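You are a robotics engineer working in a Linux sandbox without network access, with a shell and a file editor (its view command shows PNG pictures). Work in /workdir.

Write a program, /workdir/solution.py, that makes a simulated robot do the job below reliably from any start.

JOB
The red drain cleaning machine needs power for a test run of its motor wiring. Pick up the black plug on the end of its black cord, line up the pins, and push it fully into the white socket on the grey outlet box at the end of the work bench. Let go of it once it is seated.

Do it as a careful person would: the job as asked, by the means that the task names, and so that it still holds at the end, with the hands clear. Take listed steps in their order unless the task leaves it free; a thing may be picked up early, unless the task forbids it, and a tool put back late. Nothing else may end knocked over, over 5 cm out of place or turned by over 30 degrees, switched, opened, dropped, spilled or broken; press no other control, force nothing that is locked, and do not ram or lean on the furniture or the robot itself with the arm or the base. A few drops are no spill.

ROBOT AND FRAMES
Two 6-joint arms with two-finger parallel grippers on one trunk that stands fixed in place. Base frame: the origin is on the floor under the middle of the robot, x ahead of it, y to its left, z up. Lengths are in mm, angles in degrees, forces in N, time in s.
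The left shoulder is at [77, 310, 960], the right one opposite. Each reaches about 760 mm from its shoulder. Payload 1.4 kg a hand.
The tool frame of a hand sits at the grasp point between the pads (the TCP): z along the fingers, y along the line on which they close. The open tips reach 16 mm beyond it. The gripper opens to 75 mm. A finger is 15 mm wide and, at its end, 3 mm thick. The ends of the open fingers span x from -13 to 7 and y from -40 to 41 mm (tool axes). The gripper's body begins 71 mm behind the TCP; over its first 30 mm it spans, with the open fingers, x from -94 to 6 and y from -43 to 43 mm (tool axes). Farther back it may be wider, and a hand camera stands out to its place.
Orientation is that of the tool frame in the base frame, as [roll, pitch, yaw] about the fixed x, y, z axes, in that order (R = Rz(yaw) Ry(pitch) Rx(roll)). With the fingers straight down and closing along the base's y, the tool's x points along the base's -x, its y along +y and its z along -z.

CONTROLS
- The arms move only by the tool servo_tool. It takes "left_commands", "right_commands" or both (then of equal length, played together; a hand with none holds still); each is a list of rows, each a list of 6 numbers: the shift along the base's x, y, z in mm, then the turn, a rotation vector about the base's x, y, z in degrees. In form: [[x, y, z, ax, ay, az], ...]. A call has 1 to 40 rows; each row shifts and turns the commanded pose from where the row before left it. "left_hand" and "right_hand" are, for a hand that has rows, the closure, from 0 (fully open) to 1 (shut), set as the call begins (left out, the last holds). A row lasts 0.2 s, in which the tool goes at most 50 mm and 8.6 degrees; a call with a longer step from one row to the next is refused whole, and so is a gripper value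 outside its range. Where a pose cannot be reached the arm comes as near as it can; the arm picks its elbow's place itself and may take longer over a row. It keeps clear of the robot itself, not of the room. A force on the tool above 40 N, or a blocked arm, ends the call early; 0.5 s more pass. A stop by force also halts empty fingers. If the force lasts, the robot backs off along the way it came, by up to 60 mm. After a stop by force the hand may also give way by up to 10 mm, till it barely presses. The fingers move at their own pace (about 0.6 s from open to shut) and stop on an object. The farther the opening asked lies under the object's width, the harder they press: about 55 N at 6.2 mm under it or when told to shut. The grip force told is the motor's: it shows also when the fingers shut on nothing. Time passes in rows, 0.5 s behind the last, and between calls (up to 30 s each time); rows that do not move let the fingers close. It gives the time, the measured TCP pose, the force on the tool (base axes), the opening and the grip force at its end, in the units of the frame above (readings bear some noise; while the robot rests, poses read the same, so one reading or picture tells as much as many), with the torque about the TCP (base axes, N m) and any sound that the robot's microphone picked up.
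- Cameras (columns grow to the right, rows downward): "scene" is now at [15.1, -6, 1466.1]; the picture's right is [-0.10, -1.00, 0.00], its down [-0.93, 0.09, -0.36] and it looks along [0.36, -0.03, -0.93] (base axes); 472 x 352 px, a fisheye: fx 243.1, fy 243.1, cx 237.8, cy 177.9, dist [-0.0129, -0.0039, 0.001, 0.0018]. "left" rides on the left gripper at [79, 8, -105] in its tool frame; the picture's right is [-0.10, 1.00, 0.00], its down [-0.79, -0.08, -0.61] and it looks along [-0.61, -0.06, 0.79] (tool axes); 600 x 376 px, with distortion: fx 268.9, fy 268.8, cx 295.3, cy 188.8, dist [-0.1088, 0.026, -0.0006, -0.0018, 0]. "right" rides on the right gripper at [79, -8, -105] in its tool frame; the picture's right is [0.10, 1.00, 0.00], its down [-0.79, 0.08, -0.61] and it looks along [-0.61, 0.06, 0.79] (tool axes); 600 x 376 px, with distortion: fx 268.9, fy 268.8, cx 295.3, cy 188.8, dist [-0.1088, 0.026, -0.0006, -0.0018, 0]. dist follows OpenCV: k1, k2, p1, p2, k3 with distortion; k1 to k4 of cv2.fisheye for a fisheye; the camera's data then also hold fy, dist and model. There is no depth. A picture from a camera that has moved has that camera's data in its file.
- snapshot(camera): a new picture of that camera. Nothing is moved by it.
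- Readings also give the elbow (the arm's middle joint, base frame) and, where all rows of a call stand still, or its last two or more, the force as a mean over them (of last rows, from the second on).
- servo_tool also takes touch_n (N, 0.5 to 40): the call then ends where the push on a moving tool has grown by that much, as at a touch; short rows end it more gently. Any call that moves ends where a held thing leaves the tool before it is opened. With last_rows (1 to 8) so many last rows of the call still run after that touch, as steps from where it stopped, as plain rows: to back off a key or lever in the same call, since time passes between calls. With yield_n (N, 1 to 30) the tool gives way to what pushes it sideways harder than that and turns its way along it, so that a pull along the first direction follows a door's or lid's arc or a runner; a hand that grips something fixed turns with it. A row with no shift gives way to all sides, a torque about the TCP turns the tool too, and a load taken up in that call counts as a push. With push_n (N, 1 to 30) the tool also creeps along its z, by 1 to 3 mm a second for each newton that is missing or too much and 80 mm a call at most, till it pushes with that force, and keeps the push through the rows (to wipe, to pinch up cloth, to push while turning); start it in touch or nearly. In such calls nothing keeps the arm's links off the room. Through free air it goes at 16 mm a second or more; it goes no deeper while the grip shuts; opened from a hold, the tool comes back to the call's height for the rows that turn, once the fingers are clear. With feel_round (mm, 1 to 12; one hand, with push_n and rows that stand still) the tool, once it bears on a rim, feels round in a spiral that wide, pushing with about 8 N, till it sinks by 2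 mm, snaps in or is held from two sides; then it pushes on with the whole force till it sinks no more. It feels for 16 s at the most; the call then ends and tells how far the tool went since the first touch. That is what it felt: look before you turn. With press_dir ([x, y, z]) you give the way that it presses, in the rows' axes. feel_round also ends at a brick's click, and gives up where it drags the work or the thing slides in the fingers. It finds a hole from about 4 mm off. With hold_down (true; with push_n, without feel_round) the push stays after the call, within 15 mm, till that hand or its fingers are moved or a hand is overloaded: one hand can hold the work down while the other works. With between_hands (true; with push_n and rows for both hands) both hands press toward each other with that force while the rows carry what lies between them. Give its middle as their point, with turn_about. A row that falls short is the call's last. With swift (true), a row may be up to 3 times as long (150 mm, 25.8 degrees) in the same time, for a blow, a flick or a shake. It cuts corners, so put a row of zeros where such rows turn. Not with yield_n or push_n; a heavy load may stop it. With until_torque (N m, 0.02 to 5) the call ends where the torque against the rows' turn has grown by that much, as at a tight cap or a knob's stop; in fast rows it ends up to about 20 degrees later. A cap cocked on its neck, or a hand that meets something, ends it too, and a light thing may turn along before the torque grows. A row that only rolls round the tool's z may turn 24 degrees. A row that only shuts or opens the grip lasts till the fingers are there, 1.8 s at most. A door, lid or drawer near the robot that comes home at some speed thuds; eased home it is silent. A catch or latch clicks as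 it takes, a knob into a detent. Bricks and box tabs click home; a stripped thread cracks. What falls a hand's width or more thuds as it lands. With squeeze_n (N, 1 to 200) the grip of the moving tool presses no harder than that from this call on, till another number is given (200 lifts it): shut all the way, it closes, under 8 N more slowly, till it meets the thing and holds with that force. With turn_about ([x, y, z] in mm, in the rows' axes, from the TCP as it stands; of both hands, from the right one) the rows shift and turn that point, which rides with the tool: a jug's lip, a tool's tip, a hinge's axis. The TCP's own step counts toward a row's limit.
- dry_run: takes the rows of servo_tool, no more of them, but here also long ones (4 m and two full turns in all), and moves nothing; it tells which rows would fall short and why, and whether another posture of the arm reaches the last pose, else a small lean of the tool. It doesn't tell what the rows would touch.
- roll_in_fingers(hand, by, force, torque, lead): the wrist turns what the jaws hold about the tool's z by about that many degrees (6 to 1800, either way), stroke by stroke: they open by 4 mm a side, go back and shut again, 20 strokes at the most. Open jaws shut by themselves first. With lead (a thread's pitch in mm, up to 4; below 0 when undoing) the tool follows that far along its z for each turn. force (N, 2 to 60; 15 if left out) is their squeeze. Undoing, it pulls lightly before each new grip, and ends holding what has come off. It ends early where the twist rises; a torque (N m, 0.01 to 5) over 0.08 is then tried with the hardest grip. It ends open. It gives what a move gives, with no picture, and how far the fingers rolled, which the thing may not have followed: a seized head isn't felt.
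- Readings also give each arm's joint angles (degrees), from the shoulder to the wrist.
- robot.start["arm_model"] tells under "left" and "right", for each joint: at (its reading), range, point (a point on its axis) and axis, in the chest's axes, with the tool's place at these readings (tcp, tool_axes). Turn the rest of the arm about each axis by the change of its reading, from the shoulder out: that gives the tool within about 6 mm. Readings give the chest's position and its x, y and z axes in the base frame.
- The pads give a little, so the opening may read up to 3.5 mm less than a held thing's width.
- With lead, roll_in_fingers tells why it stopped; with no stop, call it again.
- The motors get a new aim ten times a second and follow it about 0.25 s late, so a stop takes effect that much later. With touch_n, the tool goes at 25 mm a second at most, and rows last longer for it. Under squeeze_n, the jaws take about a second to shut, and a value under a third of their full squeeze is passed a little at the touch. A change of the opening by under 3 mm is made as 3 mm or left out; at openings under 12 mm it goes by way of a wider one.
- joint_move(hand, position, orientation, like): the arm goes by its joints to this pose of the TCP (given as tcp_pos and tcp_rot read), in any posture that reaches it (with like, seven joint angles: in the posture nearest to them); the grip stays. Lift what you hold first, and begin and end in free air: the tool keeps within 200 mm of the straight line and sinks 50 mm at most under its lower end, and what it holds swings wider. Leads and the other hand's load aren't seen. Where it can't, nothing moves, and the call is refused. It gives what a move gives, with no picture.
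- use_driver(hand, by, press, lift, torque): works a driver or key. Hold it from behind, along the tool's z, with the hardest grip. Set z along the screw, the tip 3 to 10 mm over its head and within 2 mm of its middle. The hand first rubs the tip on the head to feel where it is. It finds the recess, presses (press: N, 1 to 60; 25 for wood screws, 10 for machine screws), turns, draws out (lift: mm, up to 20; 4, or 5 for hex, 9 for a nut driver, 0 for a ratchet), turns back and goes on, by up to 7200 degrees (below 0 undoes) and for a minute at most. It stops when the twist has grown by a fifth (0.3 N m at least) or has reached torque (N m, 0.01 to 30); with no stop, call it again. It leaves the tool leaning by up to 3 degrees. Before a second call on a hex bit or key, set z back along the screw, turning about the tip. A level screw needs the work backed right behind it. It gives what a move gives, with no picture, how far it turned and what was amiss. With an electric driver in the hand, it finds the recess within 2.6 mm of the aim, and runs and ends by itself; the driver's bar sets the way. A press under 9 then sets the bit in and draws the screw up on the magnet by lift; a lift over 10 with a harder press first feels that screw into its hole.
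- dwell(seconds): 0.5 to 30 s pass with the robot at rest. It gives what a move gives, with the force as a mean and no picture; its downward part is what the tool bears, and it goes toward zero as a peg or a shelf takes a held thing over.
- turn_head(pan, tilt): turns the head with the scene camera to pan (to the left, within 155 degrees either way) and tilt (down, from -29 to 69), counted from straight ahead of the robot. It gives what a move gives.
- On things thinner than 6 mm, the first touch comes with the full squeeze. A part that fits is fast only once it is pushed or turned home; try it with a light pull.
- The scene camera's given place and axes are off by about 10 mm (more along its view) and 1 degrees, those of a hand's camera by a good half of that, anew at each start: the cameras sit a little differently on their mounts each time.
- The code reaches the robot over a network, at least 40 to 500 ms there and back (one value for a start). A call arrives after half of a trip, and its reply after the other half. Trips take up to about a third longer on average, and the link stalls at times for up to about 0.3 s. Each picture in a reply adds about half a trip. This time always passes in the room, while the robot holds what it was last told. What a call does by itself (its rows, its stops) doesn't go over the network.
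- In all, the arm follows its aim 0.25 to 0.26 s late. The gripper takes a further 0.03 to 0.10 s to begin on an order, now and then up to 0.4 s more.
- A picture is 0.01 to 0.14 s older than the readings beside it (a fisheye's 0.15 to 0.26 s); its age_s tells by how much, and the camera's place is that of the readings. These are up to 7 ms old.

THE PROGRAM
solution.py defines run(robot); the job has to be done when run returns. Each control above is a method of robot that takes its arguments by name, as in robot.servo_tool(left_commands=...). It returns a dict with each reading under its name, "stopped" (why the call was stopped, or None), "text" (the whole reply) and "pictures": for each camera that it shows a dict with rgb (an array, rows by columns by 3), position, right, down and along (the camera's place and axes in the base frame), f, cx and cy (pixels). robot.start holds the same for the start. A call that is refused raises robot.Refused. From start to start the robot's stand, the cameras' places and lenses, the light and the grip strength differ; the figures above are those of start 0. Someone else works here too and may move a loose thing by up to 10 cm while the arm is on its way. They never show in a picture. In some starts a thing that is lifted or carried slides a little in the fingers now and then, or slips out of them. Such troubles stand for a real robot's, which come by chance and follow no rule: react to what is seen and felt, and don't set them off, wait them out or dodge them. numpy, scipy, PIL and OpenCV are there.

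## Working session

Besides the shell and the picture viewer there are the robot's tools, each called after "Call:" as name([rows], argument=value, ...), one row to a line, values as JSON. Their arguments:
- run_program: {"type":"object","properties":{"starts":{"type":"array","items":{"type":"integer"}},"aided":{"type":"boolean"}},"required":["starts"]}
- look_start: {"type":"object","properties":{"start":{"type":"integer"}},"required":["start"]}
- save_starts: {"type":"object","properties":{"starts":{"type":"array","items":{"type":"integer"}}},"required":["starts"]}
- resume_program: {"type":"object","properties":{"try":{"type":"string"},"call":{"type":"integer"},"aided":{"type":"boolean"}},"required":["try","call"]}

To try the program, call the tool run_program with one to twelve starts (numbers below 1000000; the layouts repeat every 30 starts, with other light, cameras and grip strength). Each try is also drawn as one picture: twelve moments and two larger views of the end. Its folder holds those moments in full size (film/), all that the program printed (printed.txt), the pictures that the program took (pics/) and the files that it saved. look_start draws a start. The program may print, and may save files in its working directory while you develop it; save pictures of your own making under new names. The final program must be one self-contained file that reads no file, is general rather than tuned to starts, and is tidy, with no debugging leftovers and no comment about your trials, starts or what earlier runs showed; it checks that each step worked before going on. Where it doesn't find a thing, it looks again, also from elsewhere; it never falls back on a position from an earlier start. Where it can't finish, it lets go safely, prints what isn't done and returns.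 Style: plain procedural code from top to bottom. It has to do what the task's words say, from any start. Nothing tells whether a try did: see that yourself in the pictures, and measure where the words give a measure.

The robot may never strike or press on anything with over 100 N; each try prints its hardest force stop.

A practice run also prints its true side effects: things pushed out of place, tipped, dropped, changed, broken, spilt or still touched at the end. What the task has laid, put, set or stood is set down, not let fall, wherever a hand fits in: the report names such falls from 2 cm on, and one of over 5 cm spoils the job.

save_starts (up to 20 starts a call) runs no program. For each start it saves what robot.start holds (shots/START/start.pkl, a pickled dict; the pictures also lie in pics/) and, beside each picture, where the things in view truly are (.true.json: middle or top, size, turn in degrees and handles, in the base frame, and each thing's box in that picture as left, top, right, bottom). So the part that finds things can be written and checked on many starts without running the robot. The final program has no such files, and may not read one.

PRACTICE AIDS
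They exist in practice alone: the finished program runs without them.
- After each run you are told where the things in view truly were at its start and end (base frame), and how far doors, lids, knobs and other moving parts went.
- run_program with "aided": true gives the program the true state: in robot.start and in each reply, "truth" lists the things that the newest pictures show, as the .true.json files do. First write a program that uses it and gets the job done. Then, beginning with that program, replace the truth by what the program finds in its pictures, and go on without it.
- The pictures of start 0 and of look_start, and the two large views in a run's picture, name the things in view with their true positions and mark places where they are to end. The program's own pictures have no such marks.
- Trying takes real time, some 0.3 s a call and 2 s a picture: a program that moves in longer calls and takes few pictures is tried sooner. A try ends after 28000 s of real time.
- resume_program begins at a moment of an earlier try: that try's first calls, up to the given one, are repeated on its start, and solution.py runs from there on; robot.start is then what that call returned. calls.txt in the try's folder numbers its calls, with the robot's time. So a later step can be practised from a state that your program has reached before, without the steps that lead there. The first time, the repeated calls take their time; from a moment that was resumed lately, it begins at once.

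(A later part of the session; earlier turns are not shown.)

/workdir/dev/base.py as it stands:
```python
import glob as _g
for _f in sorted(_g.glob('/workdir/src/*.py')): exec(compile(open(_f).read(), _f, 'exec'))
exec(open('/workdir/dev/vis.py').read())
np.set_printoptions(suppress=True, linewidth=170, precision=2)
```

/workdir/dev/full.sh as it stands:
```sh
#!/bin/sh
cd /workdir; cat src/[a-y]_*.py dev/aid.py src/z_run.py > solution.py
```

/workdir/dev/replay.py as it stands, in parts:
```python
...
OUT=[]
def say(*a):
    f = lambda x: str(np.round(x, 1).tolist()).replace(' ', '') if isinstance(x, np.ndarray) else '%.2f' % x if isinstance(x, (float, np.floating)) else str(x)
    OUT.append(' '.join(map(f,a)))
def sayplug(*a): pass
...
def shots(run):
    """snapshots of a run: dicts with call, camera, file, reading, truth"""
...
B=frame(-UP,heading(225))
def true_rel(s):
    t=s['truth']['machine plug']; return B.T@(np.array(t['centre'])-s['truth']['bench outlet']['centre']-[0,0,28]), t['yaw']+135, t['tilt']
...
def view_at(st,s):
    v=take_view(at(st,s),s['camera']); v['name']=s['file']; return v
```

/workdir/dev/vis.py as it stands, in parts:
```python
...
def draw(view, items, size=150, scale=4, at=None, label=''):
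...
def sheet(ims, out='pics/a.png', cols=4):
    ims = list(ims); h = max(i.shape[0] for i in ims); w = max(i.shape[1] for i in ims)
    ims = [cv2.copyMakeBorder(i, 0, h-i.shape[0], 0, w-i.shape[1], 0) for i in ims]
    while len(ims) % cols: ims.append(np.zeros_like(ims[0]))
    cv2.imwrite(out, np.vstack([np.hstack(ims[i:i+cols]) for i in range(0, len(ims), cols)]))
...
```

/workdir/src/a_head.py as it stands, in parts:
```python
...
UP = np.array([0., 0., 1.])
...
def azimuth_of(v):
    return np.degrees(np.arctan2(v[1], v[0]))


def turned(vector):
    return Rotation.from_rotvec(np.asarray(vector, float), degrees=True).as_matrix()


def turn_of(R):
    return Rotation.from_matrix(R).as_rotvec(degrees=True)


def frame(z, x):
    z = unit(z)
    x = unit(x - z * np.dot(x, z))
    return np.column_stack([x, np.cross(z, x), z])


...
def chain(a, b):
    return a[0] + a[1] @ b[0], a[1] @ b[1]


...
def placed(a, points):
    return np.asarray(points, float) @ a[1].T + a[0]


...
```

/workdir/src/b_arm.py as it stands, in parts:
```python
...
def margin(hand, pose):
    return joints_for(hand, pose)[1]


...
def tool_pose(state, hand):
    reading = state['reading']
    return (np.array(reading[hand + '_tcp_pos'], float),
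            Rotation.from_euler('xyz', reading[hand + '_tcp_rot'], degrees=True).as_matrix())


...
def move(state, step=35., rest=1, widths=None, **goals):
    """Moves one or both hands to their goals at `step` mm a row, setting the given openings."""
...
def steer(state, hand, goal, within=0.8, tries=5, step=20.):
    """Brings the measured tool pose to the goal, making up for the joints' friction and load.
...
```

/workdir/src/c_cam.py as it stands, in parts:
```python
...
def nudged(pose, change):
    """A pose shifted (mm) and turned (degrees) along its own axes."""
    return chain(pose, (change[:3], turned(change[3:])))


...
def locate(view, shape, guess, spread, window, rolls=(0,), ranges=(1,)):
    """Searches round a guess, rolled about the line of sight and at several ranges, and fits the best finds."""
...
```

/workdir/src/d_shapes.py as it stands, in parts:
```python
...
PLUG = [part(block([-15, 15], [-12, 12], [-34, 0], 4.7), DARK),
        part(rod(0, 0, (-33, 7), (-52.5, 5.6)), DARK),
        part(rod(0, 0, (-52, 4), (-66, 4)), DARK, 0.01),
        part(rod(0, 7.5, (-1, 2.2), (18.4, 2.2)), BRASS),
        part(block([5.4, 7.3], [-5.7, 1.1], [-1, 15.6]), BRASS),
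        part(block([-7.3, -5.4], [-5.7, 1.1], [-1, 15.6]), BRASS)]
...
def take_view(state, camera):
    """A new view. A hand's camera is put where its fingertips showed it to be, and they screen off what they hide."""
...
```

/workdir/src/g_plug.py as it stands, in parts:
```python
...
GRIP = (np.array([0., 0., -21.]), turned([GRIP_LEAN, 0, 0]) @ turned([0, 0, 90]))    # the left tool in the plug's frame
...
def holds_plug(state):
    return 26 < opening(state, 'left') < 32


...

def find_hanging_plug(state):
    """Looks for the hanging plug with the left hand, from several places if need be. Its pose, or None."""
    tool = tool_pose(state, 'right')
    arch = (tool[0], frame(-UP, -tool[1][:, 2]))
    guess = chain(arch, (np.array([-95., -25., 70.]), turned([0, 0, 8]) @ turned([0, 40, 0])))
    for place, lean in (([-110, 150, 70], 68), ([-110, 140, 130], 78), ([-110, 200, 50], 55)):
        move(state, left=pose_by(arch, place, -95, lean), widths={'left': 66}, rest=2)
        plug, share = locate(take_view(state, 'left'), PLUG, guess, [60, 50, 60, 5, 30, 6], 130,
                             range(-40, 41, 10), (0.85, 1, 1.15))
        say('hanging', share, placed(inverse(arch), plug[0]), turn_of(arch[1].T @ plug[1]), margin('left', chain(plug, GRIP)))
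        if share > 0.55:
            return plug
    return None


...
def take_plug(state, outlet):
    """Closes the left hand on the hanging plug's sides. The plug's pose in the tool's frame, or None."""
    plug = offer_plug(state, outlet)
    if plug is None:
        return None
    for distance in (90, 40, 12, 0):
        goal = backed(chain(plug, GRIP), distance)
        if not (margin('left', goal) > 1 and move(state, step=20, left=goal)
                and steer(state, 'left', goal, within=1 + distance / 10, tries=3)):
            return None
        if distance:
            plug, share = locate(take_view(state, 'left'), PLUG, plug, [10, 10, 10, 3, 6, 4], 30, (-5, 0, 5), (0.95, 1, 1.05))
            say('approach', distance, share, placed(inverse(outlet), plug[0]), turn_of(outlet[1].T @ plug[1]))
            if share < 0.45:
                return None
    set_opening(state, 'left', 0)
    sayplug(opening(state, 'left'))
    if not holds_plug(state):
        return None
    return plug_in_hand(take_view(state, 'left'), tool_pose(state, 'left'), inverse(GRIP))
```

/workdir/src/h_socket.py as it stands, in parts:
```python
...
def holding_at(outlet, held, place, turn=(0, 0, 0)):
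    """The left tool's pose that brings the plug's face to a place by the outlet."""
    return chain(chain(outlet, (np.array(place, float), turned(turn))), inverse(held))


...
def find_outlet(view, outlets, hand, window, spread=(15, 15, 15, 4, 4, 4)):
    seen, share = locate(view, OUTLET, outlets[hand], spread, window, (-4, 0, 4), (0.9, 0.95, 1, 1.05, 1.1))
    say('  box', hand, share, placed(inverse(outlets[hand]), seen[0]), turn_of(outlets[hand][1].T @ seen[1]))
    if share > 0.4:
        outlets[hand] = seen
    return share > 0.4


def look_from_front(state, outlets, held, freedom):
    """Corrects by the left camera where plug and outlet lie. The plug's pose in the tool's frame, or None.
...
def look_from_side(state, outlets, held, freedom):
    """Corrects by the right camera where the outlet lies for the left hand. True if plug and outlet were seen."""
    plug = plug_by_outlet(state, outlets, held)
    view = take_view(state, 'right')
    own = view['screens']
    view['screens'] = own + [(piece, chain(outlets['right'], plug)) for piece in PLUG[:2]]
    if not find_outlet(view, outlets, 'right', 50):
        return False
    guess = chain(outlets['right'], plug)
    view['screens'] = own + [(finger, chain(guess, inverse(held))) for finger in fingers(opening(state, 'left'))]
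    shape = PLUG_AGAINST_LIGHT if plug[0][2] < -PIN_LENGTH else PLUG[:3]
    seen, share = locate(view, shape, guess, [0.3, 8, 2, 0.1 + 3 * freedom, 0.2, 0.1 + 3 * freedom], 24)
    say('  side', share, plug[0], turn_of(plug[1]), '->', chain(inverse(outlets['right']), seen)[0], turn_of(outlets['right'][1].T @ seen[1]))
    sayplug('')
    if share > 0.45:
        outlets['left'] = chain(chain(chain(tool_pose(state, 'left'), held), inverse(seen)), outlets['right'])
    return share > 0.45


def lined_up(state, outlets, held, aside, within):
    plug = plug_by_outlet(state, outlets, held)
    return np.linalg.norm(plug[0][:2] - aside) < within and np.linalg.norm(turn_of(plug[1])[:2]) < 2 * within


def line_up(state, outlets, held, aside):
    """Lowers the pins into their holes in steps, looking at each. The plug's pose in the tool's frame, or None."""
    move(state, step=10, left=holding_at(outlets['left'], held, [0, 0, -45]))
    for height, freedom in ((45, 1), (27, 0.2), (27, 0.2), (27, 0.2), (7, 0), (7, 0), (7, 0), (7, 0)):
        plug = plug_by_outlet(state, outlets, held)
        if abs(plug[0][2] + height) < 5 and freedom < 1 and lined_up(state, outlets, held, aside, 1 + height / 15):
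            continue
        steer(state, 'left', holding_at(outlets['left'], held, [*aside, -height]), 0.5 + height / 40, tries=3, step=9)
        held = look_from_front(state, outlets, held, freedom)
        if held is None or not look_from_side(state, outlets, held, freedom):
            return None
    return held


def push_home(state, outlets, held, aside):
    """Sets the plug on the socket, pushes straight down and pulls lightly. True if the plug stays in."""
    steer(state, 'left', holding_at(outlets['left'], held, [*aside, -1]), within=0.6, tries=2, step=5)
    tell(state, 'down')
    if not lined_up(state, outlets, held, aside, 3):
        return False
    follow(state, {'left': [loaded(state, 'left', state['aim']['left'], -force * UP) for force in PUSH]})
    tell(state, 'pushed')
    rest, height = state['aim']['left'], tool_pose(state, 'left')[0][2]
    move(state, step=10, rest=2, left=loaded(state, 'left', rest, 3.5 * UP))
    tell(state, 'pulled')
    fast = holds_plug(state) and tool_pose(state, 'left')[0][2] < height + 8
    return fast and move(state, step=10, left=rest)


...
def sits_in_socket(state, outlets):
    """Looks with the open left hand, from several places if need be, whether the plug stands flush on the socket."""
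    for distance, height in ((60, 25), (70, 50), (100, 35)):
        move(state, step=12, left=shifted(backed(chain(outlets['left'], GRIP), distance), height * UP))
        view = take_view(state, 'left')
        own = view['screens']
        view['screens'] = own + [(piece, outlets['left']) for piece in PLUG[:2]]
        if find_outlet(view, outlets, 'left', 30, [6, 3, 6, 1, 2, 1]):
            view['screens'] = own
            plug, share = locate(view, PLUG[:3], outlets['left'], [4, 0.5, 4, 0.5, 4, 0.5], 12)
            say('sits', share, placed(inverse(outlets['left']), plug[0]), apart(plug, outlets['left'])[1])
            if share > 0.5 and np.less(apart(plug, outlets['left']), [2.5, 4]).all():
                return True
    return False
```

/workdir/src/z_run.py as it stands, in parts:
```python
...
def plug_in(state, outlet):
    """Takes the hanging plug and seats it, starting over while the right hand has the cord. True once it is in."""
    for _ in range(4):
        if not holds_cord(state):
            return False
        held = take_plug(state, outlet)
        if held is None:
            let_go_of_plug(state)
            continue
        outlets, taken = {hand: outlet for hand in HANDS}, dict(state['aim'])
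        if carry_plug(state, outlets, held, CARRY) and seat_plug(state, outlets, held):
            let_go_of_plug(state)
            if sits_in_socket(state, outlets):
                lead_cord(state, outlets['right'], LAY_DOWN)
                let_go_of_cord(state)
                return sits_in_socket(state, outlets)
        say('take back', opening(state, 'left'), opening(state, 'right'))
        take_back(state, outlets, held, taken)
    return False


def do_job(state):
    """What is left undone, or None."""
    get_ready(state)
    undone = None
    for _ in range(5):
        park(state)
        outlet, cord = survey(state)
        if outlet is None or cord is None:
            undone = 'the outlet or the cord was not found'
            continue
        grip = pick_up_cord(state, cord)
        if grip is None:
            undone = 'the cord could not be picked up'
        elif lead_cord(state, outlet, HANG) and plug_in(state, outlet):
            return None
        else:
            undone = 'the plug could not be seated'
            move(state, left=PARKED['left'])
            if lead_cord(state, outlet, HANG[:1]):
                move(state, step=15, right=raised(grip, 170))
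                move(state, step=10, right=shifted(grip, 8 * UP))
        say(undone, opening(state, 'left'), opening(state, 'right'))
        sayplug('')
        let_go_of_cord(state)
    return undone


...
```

```bash
cd /workdir; python3 - <<'E'
s=open('src/h_socket.py').read()
s=s.replace("[0.3, 8, 2, 0.1 + 3 * freedom, 0.2, 0.1 + 3 * freedom]","[0.3, 8, 2, 0.1 + 3 * freedom, 0.2, 0.2]")
open('src/h_socket.py','w').write(s)
s=open('src/g_plug.py').read()
s=s.replace('''def find_hanging_plug(state):''','''def twisted_plug(view, guess, twists):
    """The plug's pose near a guess, tried at several twists about its cord, and the share of its outline that fits."""
    finds = [locate(view, PLUG, nudged(guess, np.array([0, 0, 0, 0, 0, twist])), [12, 20, 12, 3, 6, 6], 30,
                    (-4, 4), (0.9, 0.96, 1.02, 1.08, 1.15)) for twist in twists]
    say('   twists', np.array([100 * share for _, share in finds]).round())
    return max(finds, key=lambda find: find[1])


def find_hanging_plug(state):''')
open('src/g_plug.py','w').write(s)
E
cat > dev/m19.py <<'E'
exec(open('dev/replay.py').read())
import time
ims=[]
for run,calls,rc in (('033_start0',(25,27,29,32),22),('033_start0',(70,72,75,78),70),('033_start0',(186,188,192),186),('033_start1',(64,66),64),('033_start1',(80,82),80)):
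    st,S=shots(run); C={s['call']:s for s in S}
    v=view_at(st,C[calls[0]]); tool = tool_pose(st, 'right'); arch = (tool[0], frame(-UP, -tool[1][:, 2]))
    guess = chain(arch, (np.array([-95., -25., 70.]), turned([0, 0, 8]) @ turned([0, 40, 0])))
    p,sh=locate(v,PLUG,guess,[60, 50, 60, 5, 30, 6], 130,range(-40, 41, 10), (0.85, 1, 1.15)); say(run,'first',sh)
    for c in calls:
        v=view_at(st,C[c]); t=time.time()
        p,sh=twisted_plug(v,p,range(-165,181,15) if c==calls[0] else (-15,0,15))
        tr=true_rel(C[c]); say(c,sh,B.T@(placed(p,[0,0,-27])-C[c]['truth']['bench outlet']['centre']-[0,0,28]),turn_of(B.T@p[1]),azimuth_of(p[1][:,0])+135,'T',*tr,'m',margin('left',chain(p,GRIP)),time.time()-t)
        ims.append(draw(v,[(PLUG,p)],size=130,scale=2.7,label='%.2f'%sh))
print('\n'.join(OUT)); sheet(ims,cols=5)
E
python3 dev/m19.py
```

```text
033_start0 first 0.83
   twists [70.0,58.0,80.0,71.0,77.0,78.0,76.0,86.0,62.0,64.0,77.0,84.0,86.0,78.0,78.0,73.0,66.0,77.0,78.0,79.0,75.0,82.0,81.0,69.0]
25 0.86 [-205.6,95.4,-162.7] [4.7,43.1,6.0] -9.73 T [-205.8,103.9,-147.0] -4.00 45 m 8.13 2.55
   twists [81.0,79.0,75.0]
27 0.81 [-205.4,99.3,-152.9] [1.4,42.5,1.5] -2.48 T [-205.8,103.9,-147.0] -5.00 45 m 8.87 0.44
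   twists [94.0,95.0,94.0]
29 0.95 [-201.3,100.0,-154.1] [3.3,42.7,4.8] -7.51 T [-205.8,103.9,-147.0] -5.00 45 m 10.87 0.44
   twists [85.0,85.0,85.0]
32 0.85 [-200.8,100.6,-154.7] [4.3,42.9,3.2] -6.04 T [-205.8,103.9,-147.0] -4.00 45 m 14.50 0.47
033_start0 first 0.82
   twists [74.0,54.0,63.0,72.0,73.0,74.0,65.0,64.0,60.0,56.0,77.0,82.0,83.0,55.0,54.0,57.0,64.0,70.0,70.0,65.0,55.0,75.0,80.0,81.0]
70 0.83 [-208.2,152.9,-171.0] [5.4,33.2,-9.2] 8.57 T [-205.8,159.1,-161.0] 6.00 42 m 41.17 2.63
   twists [49.0,59.0,58.0]
72 0.59 [-204.2,131.1,-172.8] [9.9,39.5,-3.5] -0.11 T [-202.2,140.0,-166.0] -7.00 47 m 37.00 0.46
   twists [58.0,91.0,93.0]
75 0.93 [-195.8,111.6,-173.2] [22.1,39.8,14.7] -25.54 T [-200.1,116.7,-165.0] -22.00 47 m 26.07 0.46
   twists [89.0,88.0,88.0]
78 0.89 [-191.3,94.6,-175.1] [21.8,40.5,22.9] -34.39 T [-195.9,98.3,-166.0] -34.00 47 m 15.17 0.46
033_start0 first 0.74
   twists [67.0,49.0,51.0,53.0,58.0,50.0,52.0,55.0,52.0,48.0,65.0,74.0,66.0,48.0,50.0,57.0,54.0,62.0,61.0,56.0,53.0,49.0,66.0,74.0]
186 0.74 [-169.0,174.2,-230.9] [13.7,-2.5,167.9] 191.47 T [-169.7,182.4,-215.0] 12.00 50 m -126.49 2.66
   twists [54.0,53.0,57.0]
188 0.57 [-168.7,162.6,-243.5] [18.6,-5.2,168.5] 190.18 T [-166.9,171.1,-233.0] -3.00 31 m -132.96 0.45
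   twists [34.0,30.0,33.0]
192 0.34 [-151.2,178.3,-232.3] [12.1,0.6,149.0] 210.79 T [-150.6,135.1,-220.0] -24.00 30 m -122.21 0.47
033_start1 first 0.62
   twists [54.0,54.0,53.0,58.0,60.0,57.0,58.0,57.0,51.0,50.0,58.0,63.0,54.0,52.0,52.0,57.0,61.0,63.0,63.0,62.0,52.0,51.0,60.0,62.0]
64 0.63 [-200.5,125.7,-183.5] [37.9,21.0,88.6] 271.12 T [-196.6,135.8,-158.0] 20.00 58 m -85.31 2.64
   twists [38.0,47.0,51.0]
66 0.51 [-206.2,89.4,-180.9] [46.4,16.5,87.8] 274.07 T [-205.8,96.9,-165.0] -11.00 55 m -82.36 0.45
033_start1 first 0.56
   twists [43.0,58.0,64.0,64.0,55.0,52.0,43.0,37.0,47.0,58.0,63.0,59.0,55.0,47.0,51.0,62.0,56.0,52.0,38.0,42.0,48.0,57.0,48.0,43.0]
80 0.64 [-189.3,122.4,-169.5] [-26.0,12.9,-149.7] 150.00 T [-191.6,133.6,-136.0] 26.00 62 m -72.68 2.77
   twists [28.0,21.0,22.0]
82 0.28 [-186.7,104.6,-183.5] [-40.5,10.0,-167.6] 170.36 T [-183.8,135.8,-160.0] 36.00 52 m -97.57 0.46
```

View /workdir/pics/a.png

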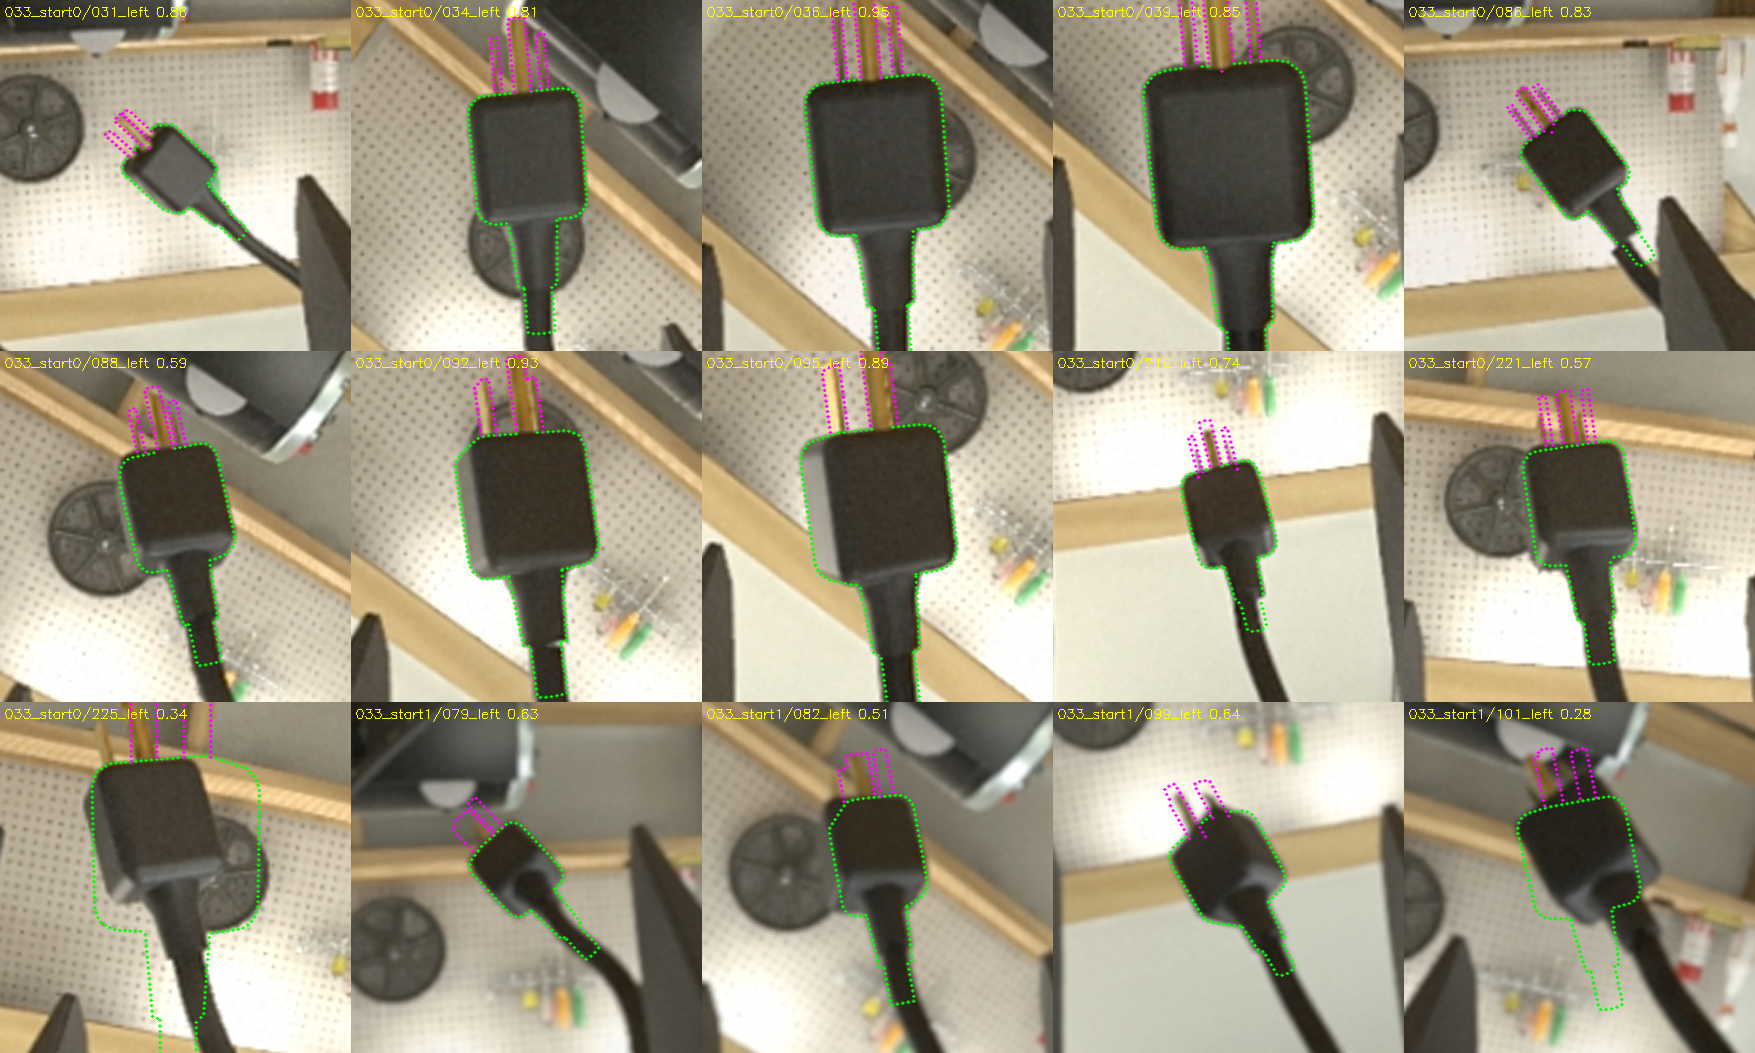

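```bash
cd /workdir; ls runs/033_start0/film; python3 - <<'E'
import cv2,numpy as np,glob
fs=['runs/033_start0/pics/%s_left.png'%n for n in ('031','086','088','092')]+['runs/033_start1/pics/%s_left.png'%n for n in ('079','099')]
ims=[cv2.imread(f) for f in fs]
cv2.imwrite('pics/a.png',np.vstack([np.hstack(ims[:3]),np.hstack(ims[3:])]))
E
```

```text
00_0s.png
01_17s.png
02_41s.png
03_68s.png
04_92s.png
05_117s.png
06_139s.png
07_173s.png
08_211s.png
09_262s.png
10_324s.png
11_339s.png
```

View /workdir/pics/a.png

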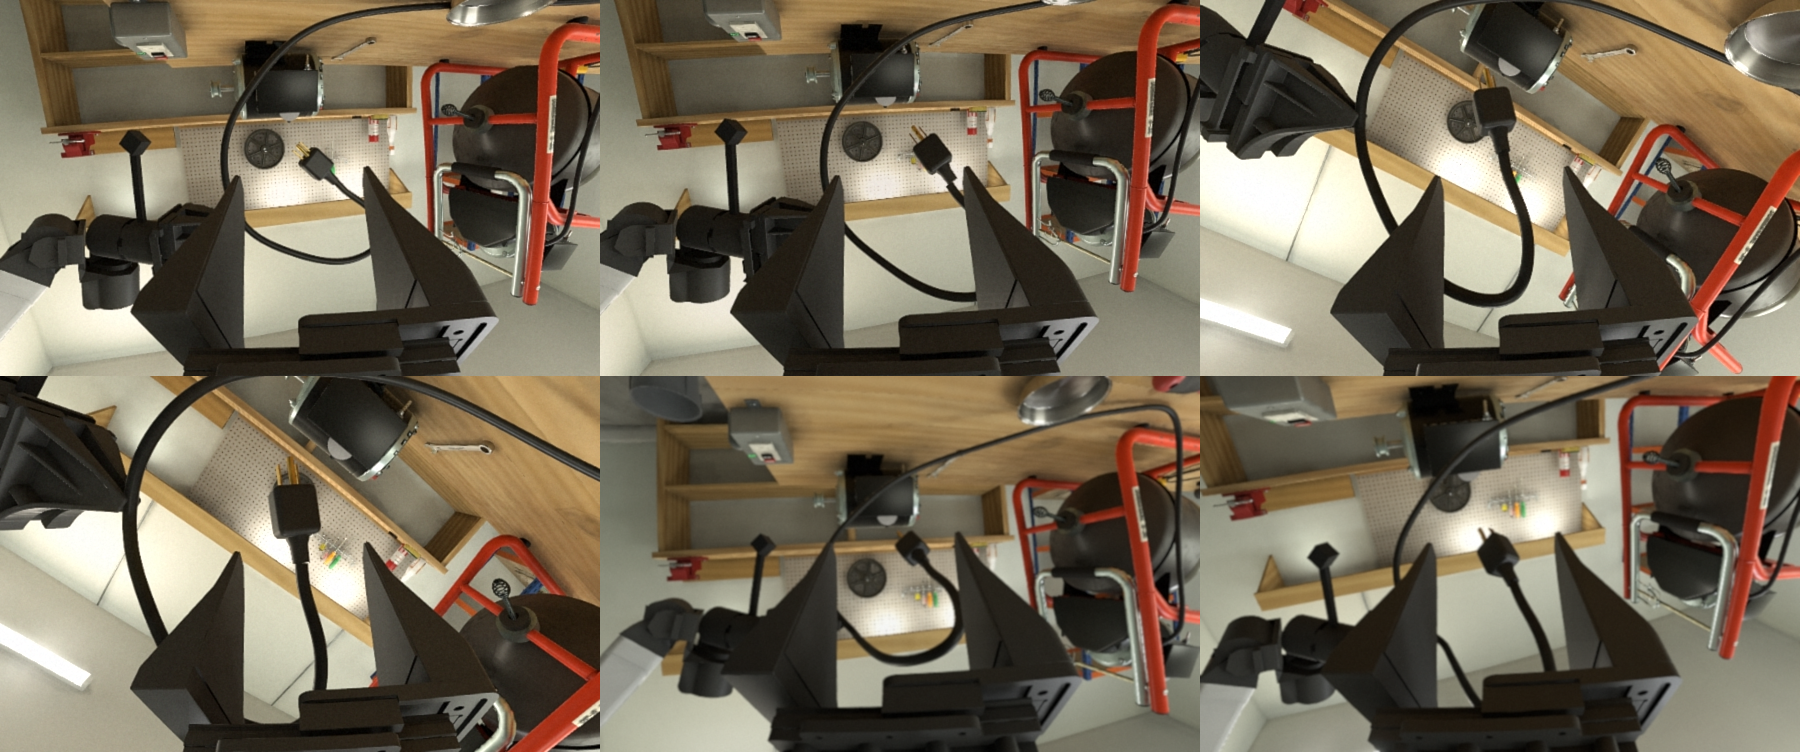

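View /workdir/runs/033_start1/film.png

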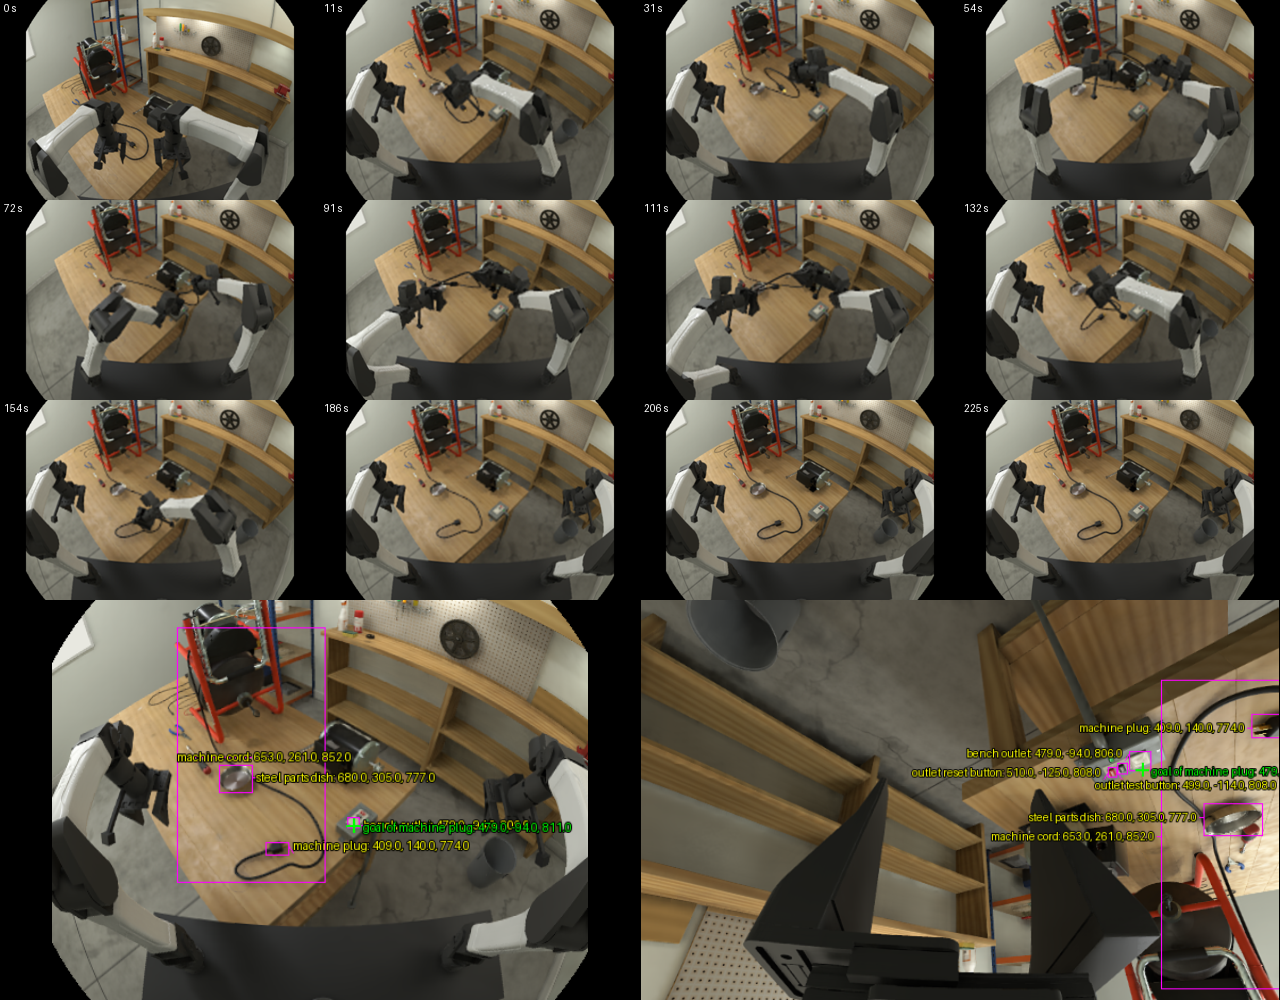

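```bash
cd /workdir; python3 - <<'E'
s=open('src/g_plug.py').read()
s=s.replace('''        say('hanging', share,''','''        if share > 0.4:
            plug, share = twisted_plug(view, plug, range(-45, 46, 15))
        say('hanging', share,''')
s=s.replace('''        plug, share = locate(take_view(state, 'left'), PLUG, guess, [60, 50, 60, 5, 30, 6], 130,
                             range(-40, 41, 10), (0.85, 1, 1.15))''','''        view = take_view(state, 'left')
        plug, share = locate(view, PLUG, guess, [60, 50, 60, 15, 30, 6], 130, range(-40, 41, 10), (0.8, 0.9, 1, 1.15))''')
s=s.replace("""locate(take_view(state, 'left'), PLUG, plug, [10, 10, 10, 3, 6, 4], 30, (-5, 0, 5), (0.95, 1, 1.05))""","""twisted_plug(take_view(state, 'left'), plug, (-12, 0, 12))""")
s=s.replace("""    say('   twists', np.array([100 * share for _, share in finds]).round())\n""","")
s=s.replace("""return max(finds, key=lambda find: find[1])""","""return max(zip(finds, twists), key=lambda pair: pair[0][1] - abs(pair[1]) / 500)[0]""")
s=s.replace("""turn_of(outlet[1].T @ plug[1]))
""","""turn_of(outlet[1].T @ plug[1]))
            sayplug('')
""")
open('src/g_plug.py','w').write(s)
s=open('src/h_socket.py').read()
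a=s.index('def line_up'); b=s.index('def push_home')
s=s[:a]+'''def line_up(state, outlets, held, aside):
    """Lowers the pins into their holes in steps, looking at each. The plug's pose in the tool's frame, or None."""
    move(state, step=10, left=holding_at(outlets['left'], held, [0, 0, -45]))
    for height, freedom, within, looks in ((45, 1, 10, 1), (28, 0.4, 2.5, 3), (7, 0, 1.3, 4)):
        for _ in range(looks):
            steer(state, 'left', holding_at(outlets['left'], held, [*aside, -height]), 0.5 + height / 40, 3, step=9)
            if freedom:
                held = look_from_front(state, outlets, held, freedom)
            if held is None or not holds_plug(state):
                return None
            if look_from_side(state, outlets, held, freedom) and lined_up(state, outlets, held, aside, within):
                break
    return held


'''+s[b:]
open('src/h_socket.py','w').write(s)
s=open('src/z_run.py').read()
s=s.replace("for _ in range(4):","for _ in range(2):").replace("for _ in range(5):","for _ in range(2):")
open('src/z_run.py','w').write(s)
E
dev/full.sh; python3 -c "import solution"
```

```text
(no output)
```

Call:
run_program(starts=[0,1,2,7,14,15,16,17], aided=true)

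```text
start 0: the program crashed; ended at 243 s after 94 calls; force stops 0; side effects: mains cord is still touched; picture: runs/034_start0/film.png
truly, at the start (base frame, mm): machine plug middle [641.0, 82.0, 772.0], turned 135.0 degrees; bench outlet middle [585.0, -129.0, 806.0], turned -135.0 degrees; outlet test button middle [605.0, -149.0, 808.0], slid to -0.0 (shut 0.0, open 2.0); outlet reset button middle [616.0, -160.0, 808.0], slid to -0.0 (shut 0.0, open 2.0)
truly, at the end (base frame, mm): machine plug middle [585.0, -129.0, 834.0], turned -135.0 degrees; bench outlet middle [585.0, -129.0, 806.0], turned -135.0 degrees; outlet test button middle [605.0, -149.0, 808.0], slid to -0.0 (shut 0.0, open 2.0); outlet reset button middle [616.0, -160.0, 808.0], slid to -0.0 (shut 0.0, open 2.0); new motor pulley middle [785.0, -226.0, 835.0], turned to 0.0 degrees (shut 0.0, open 360.0); new motor cord locknut middle [780.0, -106.0, 859.0], turned to 0.0 degrees (shut 0.0, open 3.0); new motor box cover middle [801.0, -52.0, 862.0], turned -135.0 degrees; new motor direction switch middle [830.0, -73.0, 909.0], turned to -0.0 degrees (shut -24.0, open 24.0); machine cord middle [787.0, 71.0, 905.0]; new motor hose barb middle [836.0, -27.0, 801.0], turned to -0.0 degrees (shut 0.0, open 3.0); new motor middle [865.0, -121.0, 838.0], turned -135.0 degrees; steel parts dish middle [781.0, 266.0, 777.0], turned -160.0 degrees
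truly, parts that move: outlet test button slides from 0 (shut) to 2 (open) mm: -0 at the start, -0 to -0 on the way, -0 at the end; outlet reset button slides from 0 (shut) to 2 (open) mm: -0 at the start, -0 to -0 on the way, -0 at the end; new motor pulley turns from 0 (shut) to 360 (open) degrees: 0 at the start, 0 to 0 on the way, 0 at the end; new motor hose barb turns from 0 (shut) to 3 (open) degrees: -0 at the start, -0 to -0 on the way, -0 at the end; new motor reset button slides from 0 (shut) to 3 (open) mm: -0 at the start, -0 to -0 on the way, -0 at the end; new motor cord locknut turns from 0 (shut) to 3 (open) degrees: 0 at the start, 0 to 0 on the way, 0 at the end; new motor direction switch turns from -24 (shut) to 24 (open) degrees: -0 at the start, -0 to -0 on the way, -0 at the end
Traceback (most recent call last):
  File "solution.py", line 1062, in run
    undone = do_job(state)
  File "solution.py", line 1045, in do_job
    elif lead_cord(state, outlet, HANG) and plug_in(state, outlet):
                                            ~~~~~~~^^^^^^^^^^^^^^^
  File "solution.py", line 1025, in plug_in
    let_go_of_cord(state)
    ~~~~~~~~~~~~~~^^^^^^^
  File "solution.py", line 691, in let_go_of_cord
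    move(state, step=15, right=shifted(aim, 70 * UP - 50 * aim[1][:, 2]))
    ~~~~^^^^^^^^^^^^^^^^^^^^^^^^^^^^^^^^^^^^^^^^^^^^^^^^^^^^^^^^^^^^^^^^^
  File "solution.py", line 181, in move
    return all(follow(state, {hand: path[i:i + 40] for hand, path in paths.items()}, **options)
  File "solution.py", line 181, in <genexpr>
    return all(follow(state, {hand: path[i:i + 40] for hand, path in paths.items()}, **options)
               ~~~~~~^^^^^^^^^^^^^^^^^^^^^^^^^^^^^^^^^^^^^^^^^^^^^^^^^^^^^^^^^^^^^^^^^^^^^^^^^^
  File "solution.py", line 159, in follow
    state['reading'] = state['robot'].servo_tool(**rows, **options)
                       ~~~~~~~~~~~~~~~~~~~~~~~~~^^^^^^^^^^^^^^^^^^^
  File "solution.py", line 945, in call
    rep = getattr(s.r, name)(**kw); s.n += 1; note(rep); s.last = rep
Refused: row 1 steps farther than a row can; nothing moved

start 1: the program ran to its end; ended at 117 s after 83 calls; force stops 0; side effects: none; picture: runs/034_start1/film.png
truly, at the start (base frame, mm): machine plug middle [535.0, 117.0, 772.0], turned 135.0 degrees; bench outlet middle [479.0, -94.0, 806.0], turned -135.0 degrees; outlet test button middle [499.0, -114.0, 808.0], slid to -0.0 (shut 0.0, open 2.0); outlet reset button middle [510.0, -125.0, 808.0], slid to -0.0 (shut 0.0, open 2.0); new motor box cover middle [695.0, -17.0, 862.0], turned -135.0 degrees
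truly, at the end (base frame, mm): machine plug middle [479.0, -94.0, 834.0], turned -133.0 degrees; bench outlet middle [479.0, -94.0, 806.0], turned -135.0 degrees; outlet reset button middle [510.0, -125.0, 808.0], slid to -0.0 (shut 0.0, open 2.0); outlet test button middle [499.0, -114.0, 808.0], slid to -0.0 (shut 0.0, open 2.0); steel parts dish middle [680.0, 304.0, 777.0], turned -151.0 degrees
truly, parts that move: outlet test button slides from 0 (shut) to 2 (open) mm: -0 at the start, -0 to -0 on the way, -0 at the end; outlet reset button slides from 0 (shut) to 2 (open) mm: -0 at the start, -0 to -0 on the way, -0 at the end; new motor pulley turns from 0 (shut) to 360 (open) degrees: 0 at the start, 0 to 0 on the way, 0 at the end; new motor hose barb turns from 0 (shut) to 3 (open) degrees: -0 at the start, -0 to -0 on the way, -0 at the end; new motor direction switch turns from -24 (shut) to 24 (open) degrees: -0 at the start, -0 to -0 on the way, -0 at the end; new motor reset button slides from 0 (shut) to 3 (open) mm: -0 at the start, -0 to -0 on the way, -0 at the end; new motor cord locknut turns from 0 (shut) to 3 (open) degrees: 0 at the start, 0 to 0 on the way, 0 at the end
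The plug is seated in the socket.

start 2: the program ran to its end; ended at 117 s after 69 calls; force stops 0; side effects: none; picture: runs/034_start2/film.png
truly, at the start (base frame, mm): machine plug middle [570.0, 82.0, 772.0], turned 135.0 degrees; bench outlet middle [514.0, -129.0, 806.0], turned -135.0 degrees; outlet test button middle [534.0, -149.0, 808.0], slid to -0.0 (shut 0.0, open 2.0); outlet reset button middle [545.0, -160.0, 808.0], slid to -0.0 (shut 0.0, open 2.0)
truly, at the end (base frame, mm): machine plug middle [514.0, -129.0, 834.0], turned -133.0 degrees; bench outlet middle [514.0, -129.0, 806.0], turned -135.0 degrees; outlet reset button middle [545.0, -160.0, 808.0], slid to -0.0 (shut 0.0, open 2.0); outlet test button middle [534.0, -149.0, 808.0], slid to -0.0 (shut 0.0, open 2.0)
truly, parts that move: outlet test button slides from 0 (shut) to 2 (open) mm: -0 at the start, -0 to -0 on the way, -0 at the end; outlet reset button slides from 0 (shut) to 2 (open) mm: -0 at the start, -0 to -0 on the way, -0 at the end; new motor pulley turns from 0 (shut) to 360 (open) degrees: 0 at the start, 0 to 0 on the way, 0 at the end; new motor hose barb turns from 0 (shut) to 3 (open) degrees: -0 at the start, -0 to -0 on the way, -0 at the end; new motor direction switch turns from -24 (shut) to 24 (open) degrees: -0 at the start, -0 to -0 on the way, -0 at the end; new motor reset button slides from 0 (shut) to 3 (open) mm: -0 at the start, -0 to -0 on the way, -0 at the end; new motor cord locknut turns from 0 (shut) to 3 (open) degrees: 0 at the start, 0 to 0 on the way, 0 at the end
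The plug is seated in the socket.

start 7: the program ran to its end; ended at 114 s after 76 calls; force stops 0; side effects: none; picture: runs/034_start7/film.png
truly, at the start (base frame, mm): machine plug middle [605.0, 118.0, 772.0], turned 135.0 degrees; bench outlet middle [549.0, -94.0, 806.0], turned -135.0 degrees; outlet test button middle [569.0, -114.0, 808.0], slid to -0.0 (shut 0.0, open 2.0); outlet reset button middle [581.0, -125.0, 808.0], slid to -0.0 (shut 0.0, open 2.0)
truly, at the end (base frame, mm): machine plug middle [549.0, -94.0, 834.0], turned -134.0 degrees; bench outlet middle [549.0, -94.0, 806.0], turned -135.0 degrees; outlet reset button middle [581.0, -125.0, 808.0], slid to -0.0 (shut 0.0, open 2.0); outlet test button middle [569.0, -114.0, 808.0], slid to -0.0 (shut 0.0, open 2.0)
truly, parts that move: outlet test button slides from 0 (shut) to 2 (open) mm: -0 at the start, -0 to -0 on the way, -0 at the end; outlet reset button slides from 0 (shut) to 2 (open) mm: -0 at the start, -0 to -0 on the way, -0 at the end; new motor pulley turns from 0 (shut) to 360 (open) degrees: 0 at the start, 0 to 0 on the way, 0 at the end; new motor direction switch turns from -24 (shut) to 24 (open) degrees: -0 at the start, -0 to -0 on the way, -0 at the end; new motor reset button slides from 0 (shut) to 3 (open) mm: -0 at the start, -0 to -0 on the way, -0 at the end; new motor cord locknut turns from 0 (shut) to 3 (open) degrees: 0 at the start, 0 to 0 on the way, 0 at the end; new motor hose barb turns from 0 (shut) to 3 (open) degrees: -0 at the start, -0 to -0 on the way, -0 at the end
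The plug is seated in the socket.

start 14: the program ran to its end; ended at 116 s after 75 calls; force stops 0; side effects: none; picture: runs/034_start14/film.png
truly, at the start (base frame, mm): machine plug middle [570.0, 82.0, 772.0], turned 135.0 degrees; bench outlet middle [514.0, -129.0, 806.0], turned -135.0 degrees; outlet test button middle [534.0, -149.0, 808.0], slid to -0.0 (shut 0.0, open 2.0); outlet reset button middle [545.0, -160.0, 808.0], slid to -0.0 (shut 0.0, open 2.0); new motor pulley middle [715.0, -226.0, 835.0], turned to 0.0 degrees (shut 0.0, open 360.0)
truly, at the end (base frame, mm): machine plug middle [514.0, -129.0, 834.0], turned -134.0 degrees; bench outlet middle [514.0, -129.0, 806.0], turned -135.0 degrees; outlet reset button middle [545.0, -160.0, 808.0], slid to -0.0 (shut 0.0, open 2.0); outlet test button middle [534.0, -149.0, 808.0], slid to -0.0 (shut 0.0, open 2.0)
truly, parts that move: outlet test button slides from 0 (shut) to 2 (open) mm: -0 at the start, -0 to -0 on the way, -0 at the end; outlet reset button slides from 0 (shut) to 2 (open) mm: -0 at the start, -0 to -0 on the way, -0 at the end; new motor pulley turns from 0 (shut) to 360 (open) degrees: 0 at the start, 0 to 0 on the way, 0 at the end; new motor hose barb turns from 0 (shut) to 3 (open) degrees: -0 at the start, -0 to -0 on the way, -0 at the end; new motor reset button slides from 0 (shut) to 3 (open) mm: -0 at the start, -0 to -0 on the way, -0 at the end; new motor direction switch turns from -24 (shut) to 24 (open) degrees: -0 at the start, -0 to -0 on the way, -0 at the end; new motor cord locknut turns from 0 (shut) to 3 (open) degrees: 0 at the start, 0 to 0 on the way, 0 at the end
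The plug is seated in the socket.

start 15: the program ran to its end; ended at 212 s after 158 calls; force stops 0; side effects: none; picture: runs/034_start15/film.png
truly, at the start (base frame, mm): machine plug middle [605.0, 117.0, 772.0], turned 135.0 degrees; bench outlet middle [549.0, -94.0, 806.0], turned -135.0 degrees; outlet test button middle [569.0, -114.0, 808.0], slid to -0.0 (shut 0.0, open 2.0); outlet reset button middle [581.0, -125.0, 808.0], slid to -0.0 (shut 0.0, open 2.0)
truly, at the end (base frame, mm): machine plug middle [549.0, -94.0, 834.0], turned -135.0 degrees; bench outlet middle [549.0, -94.0, 806.0], turned -135.0 degrees
truly, parts that move: outlet test button slides from 0 (shut) to 2 (open) mm: -0 at the start, -0 to -0 on the way, -0 at the end; outlet reset button slides from 0 (shut) to 2 (open) mm: -0 at the start, -0 to -0 on the way, -0 at the end; new motor pulley turns from 0 (shut) to 360 (open) degrees: 0 at the start, 0 to 0 on the way, 0 at the end; new motor hose barb turns from 0 (shut) to 3 (open) degrees: -0 at the start, -0 to -0 on the way, -0 at the end; new motor reset button slides from 0 (shut) to 3 (open) mm: -0 at the start, -0 to -0 on the way, -0 at the end; new motor direction switch turns from -24 (shut) to 24 (open) degrees: -0 at the start, -0 to -0 on the way, -0 at the end; new motor cord locknut turns from 0 (shut) to 3 (open) degrees: 0 at the start, 0 to 0 on the way, 0 at the end
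The plug is seated in the socket.

start 16: the program ran to its end; ended at 109 s after 68 calls; force stops 0; side effects: none; picture: runs/034_start16/film.png
truly, at the start (base frame, mm): machine plug middle [535.0, 118.0, 772.0], turned 135.0 degrees; bench outlet middle [479.0, -94.0, 806.0], turned -135.0 degrees; outlet test button middle [499.0, -114.0, 808.0], slid to -0.0 (shut 0.0, open 2.0); outlet reset button middle [510.0, -125.0, 808.0], slid to -0.0 (shut 0.0, open 2.0); new motor pulley middle [679.0, -190.0, 835.0], turned to 0.0 degrees (shut 0.0, open 360.0); new motor box cover middle [695.0, -17.0, 862.0], turned -135.0 degrees
truly, at the end (base frame, mm): machine plug middle [479.0, -94.0, 834.0], turned -135.0 degrees; bench outlet middle [479.0, -94.0, 806.0], turned -135.0 degrees; outlet reset button middle [510.0, -125.0, 808.0], slid to -0.0 (shut 0.0, open 2.0); outlet test button middle [499.0, -114.0, 808.0], slid to -0.0 (shut 0.0, open 2.0); steel parts dish middle [680.0, 305.0, 777.0], turned -150.0 degrees
truly, parts that move: outlet test button slides from 0 (shut) to 2 (open) mm: -0 at the start, -0 to -0 on the way, -0 at the end; outlet reset button slides from 0 (shut) to 2 (open) mm: -0 at the start, -0 to -0 on the way, -0 at the end; new motor pulley turns from 0 (shut) to 360 (open) degrees: 0 at the start, 0 to 0 on the way, 0 at the end; new motor hose barb turns from 0 (shut) to 3 (open) degrees: -0 at the start, -0 to -0 on the way, -0 at the end; new motor reset button slides from 0 (shut) to 3 (open) mm: -0 at the start, -0 to -0 on the way, -0 at the end; new motor direction switch turns from -24 (shut) to 24 (open) degrees: -0 at the start, -0 to -0 on the way, -0 at the end; new motor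 cord locknut turns from 0 (shut) to 3 (open) degrees: 0 at the start, 0 to 0 on the way, 0 at the end
The plug is seated in the socket.

start 17: the program ran to its end; ended at 121 s after 73 calls; force stops 0; side effects: none; picture: runs/034_start17/film.png
truly, at the start (base frame, mm): machine plug middle [570.0, 82.0, 772.0], turned 135.0 degrees; bench outlet middle [514.0, -129.0, 806.0], turned -135.0 degrees; outlet test button middle [534.0, -149.0, 808.0], slid to -0.0 (shut 0.0, open 2.0); outlet reset button middle [545.0, -160.0, 808.0], slid to -0.0 (shut 0.0, open 2.0)
truly, at the end (base frame, mm): machine plug middle [514.0, -129.0, 834.0], turned -135.0 degrees; bench outlet middle [514.0, -129.0, 806.0], turned -135.0 degrees; outlet reset button middle [545.0, -160.0, 808.0], slid to -0.0 (shut 0.0, open 2.0); outlet test button middle [534.0, -149.0, 808.0], slid to -0.0 (shut 0.0, open 2.0)
truly, parts that move: outlet test button slides from 0 (shut) to 2 (open) mm: -0 at the start, -0 to -0 on the way, -0 at the end; outlet reset button slides from 0 (shut) to 2 (open) mm: -0 at the start, -0 to -0 on the way, -0 at the end; new motor pulley turns from 0 (shut) to 360 (open) degrees: 0 at the start, 0 to 0 on the way, 0 at the end; new motor hose barb turns from 0 (shut) to 3 (open) degrees: -0 at the start, -0 to -0 on the way, -0 at the end; new motor direction switch turns from -24 (shut) to 24 (open) degrees: -0 at the start, -0 to -0 on the way, -0 at the end; new motor reset button slides from 0 (shut) to 3 (open) mm: -0 at the start, -0 to -0 on the way, -0 at the end; new motor cord locknut turns from 0 (shut) to 3 (open) degrees: 0 at the start, 0 to 0 on the way, 0 at the end
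The plug is seated in the socket.
```

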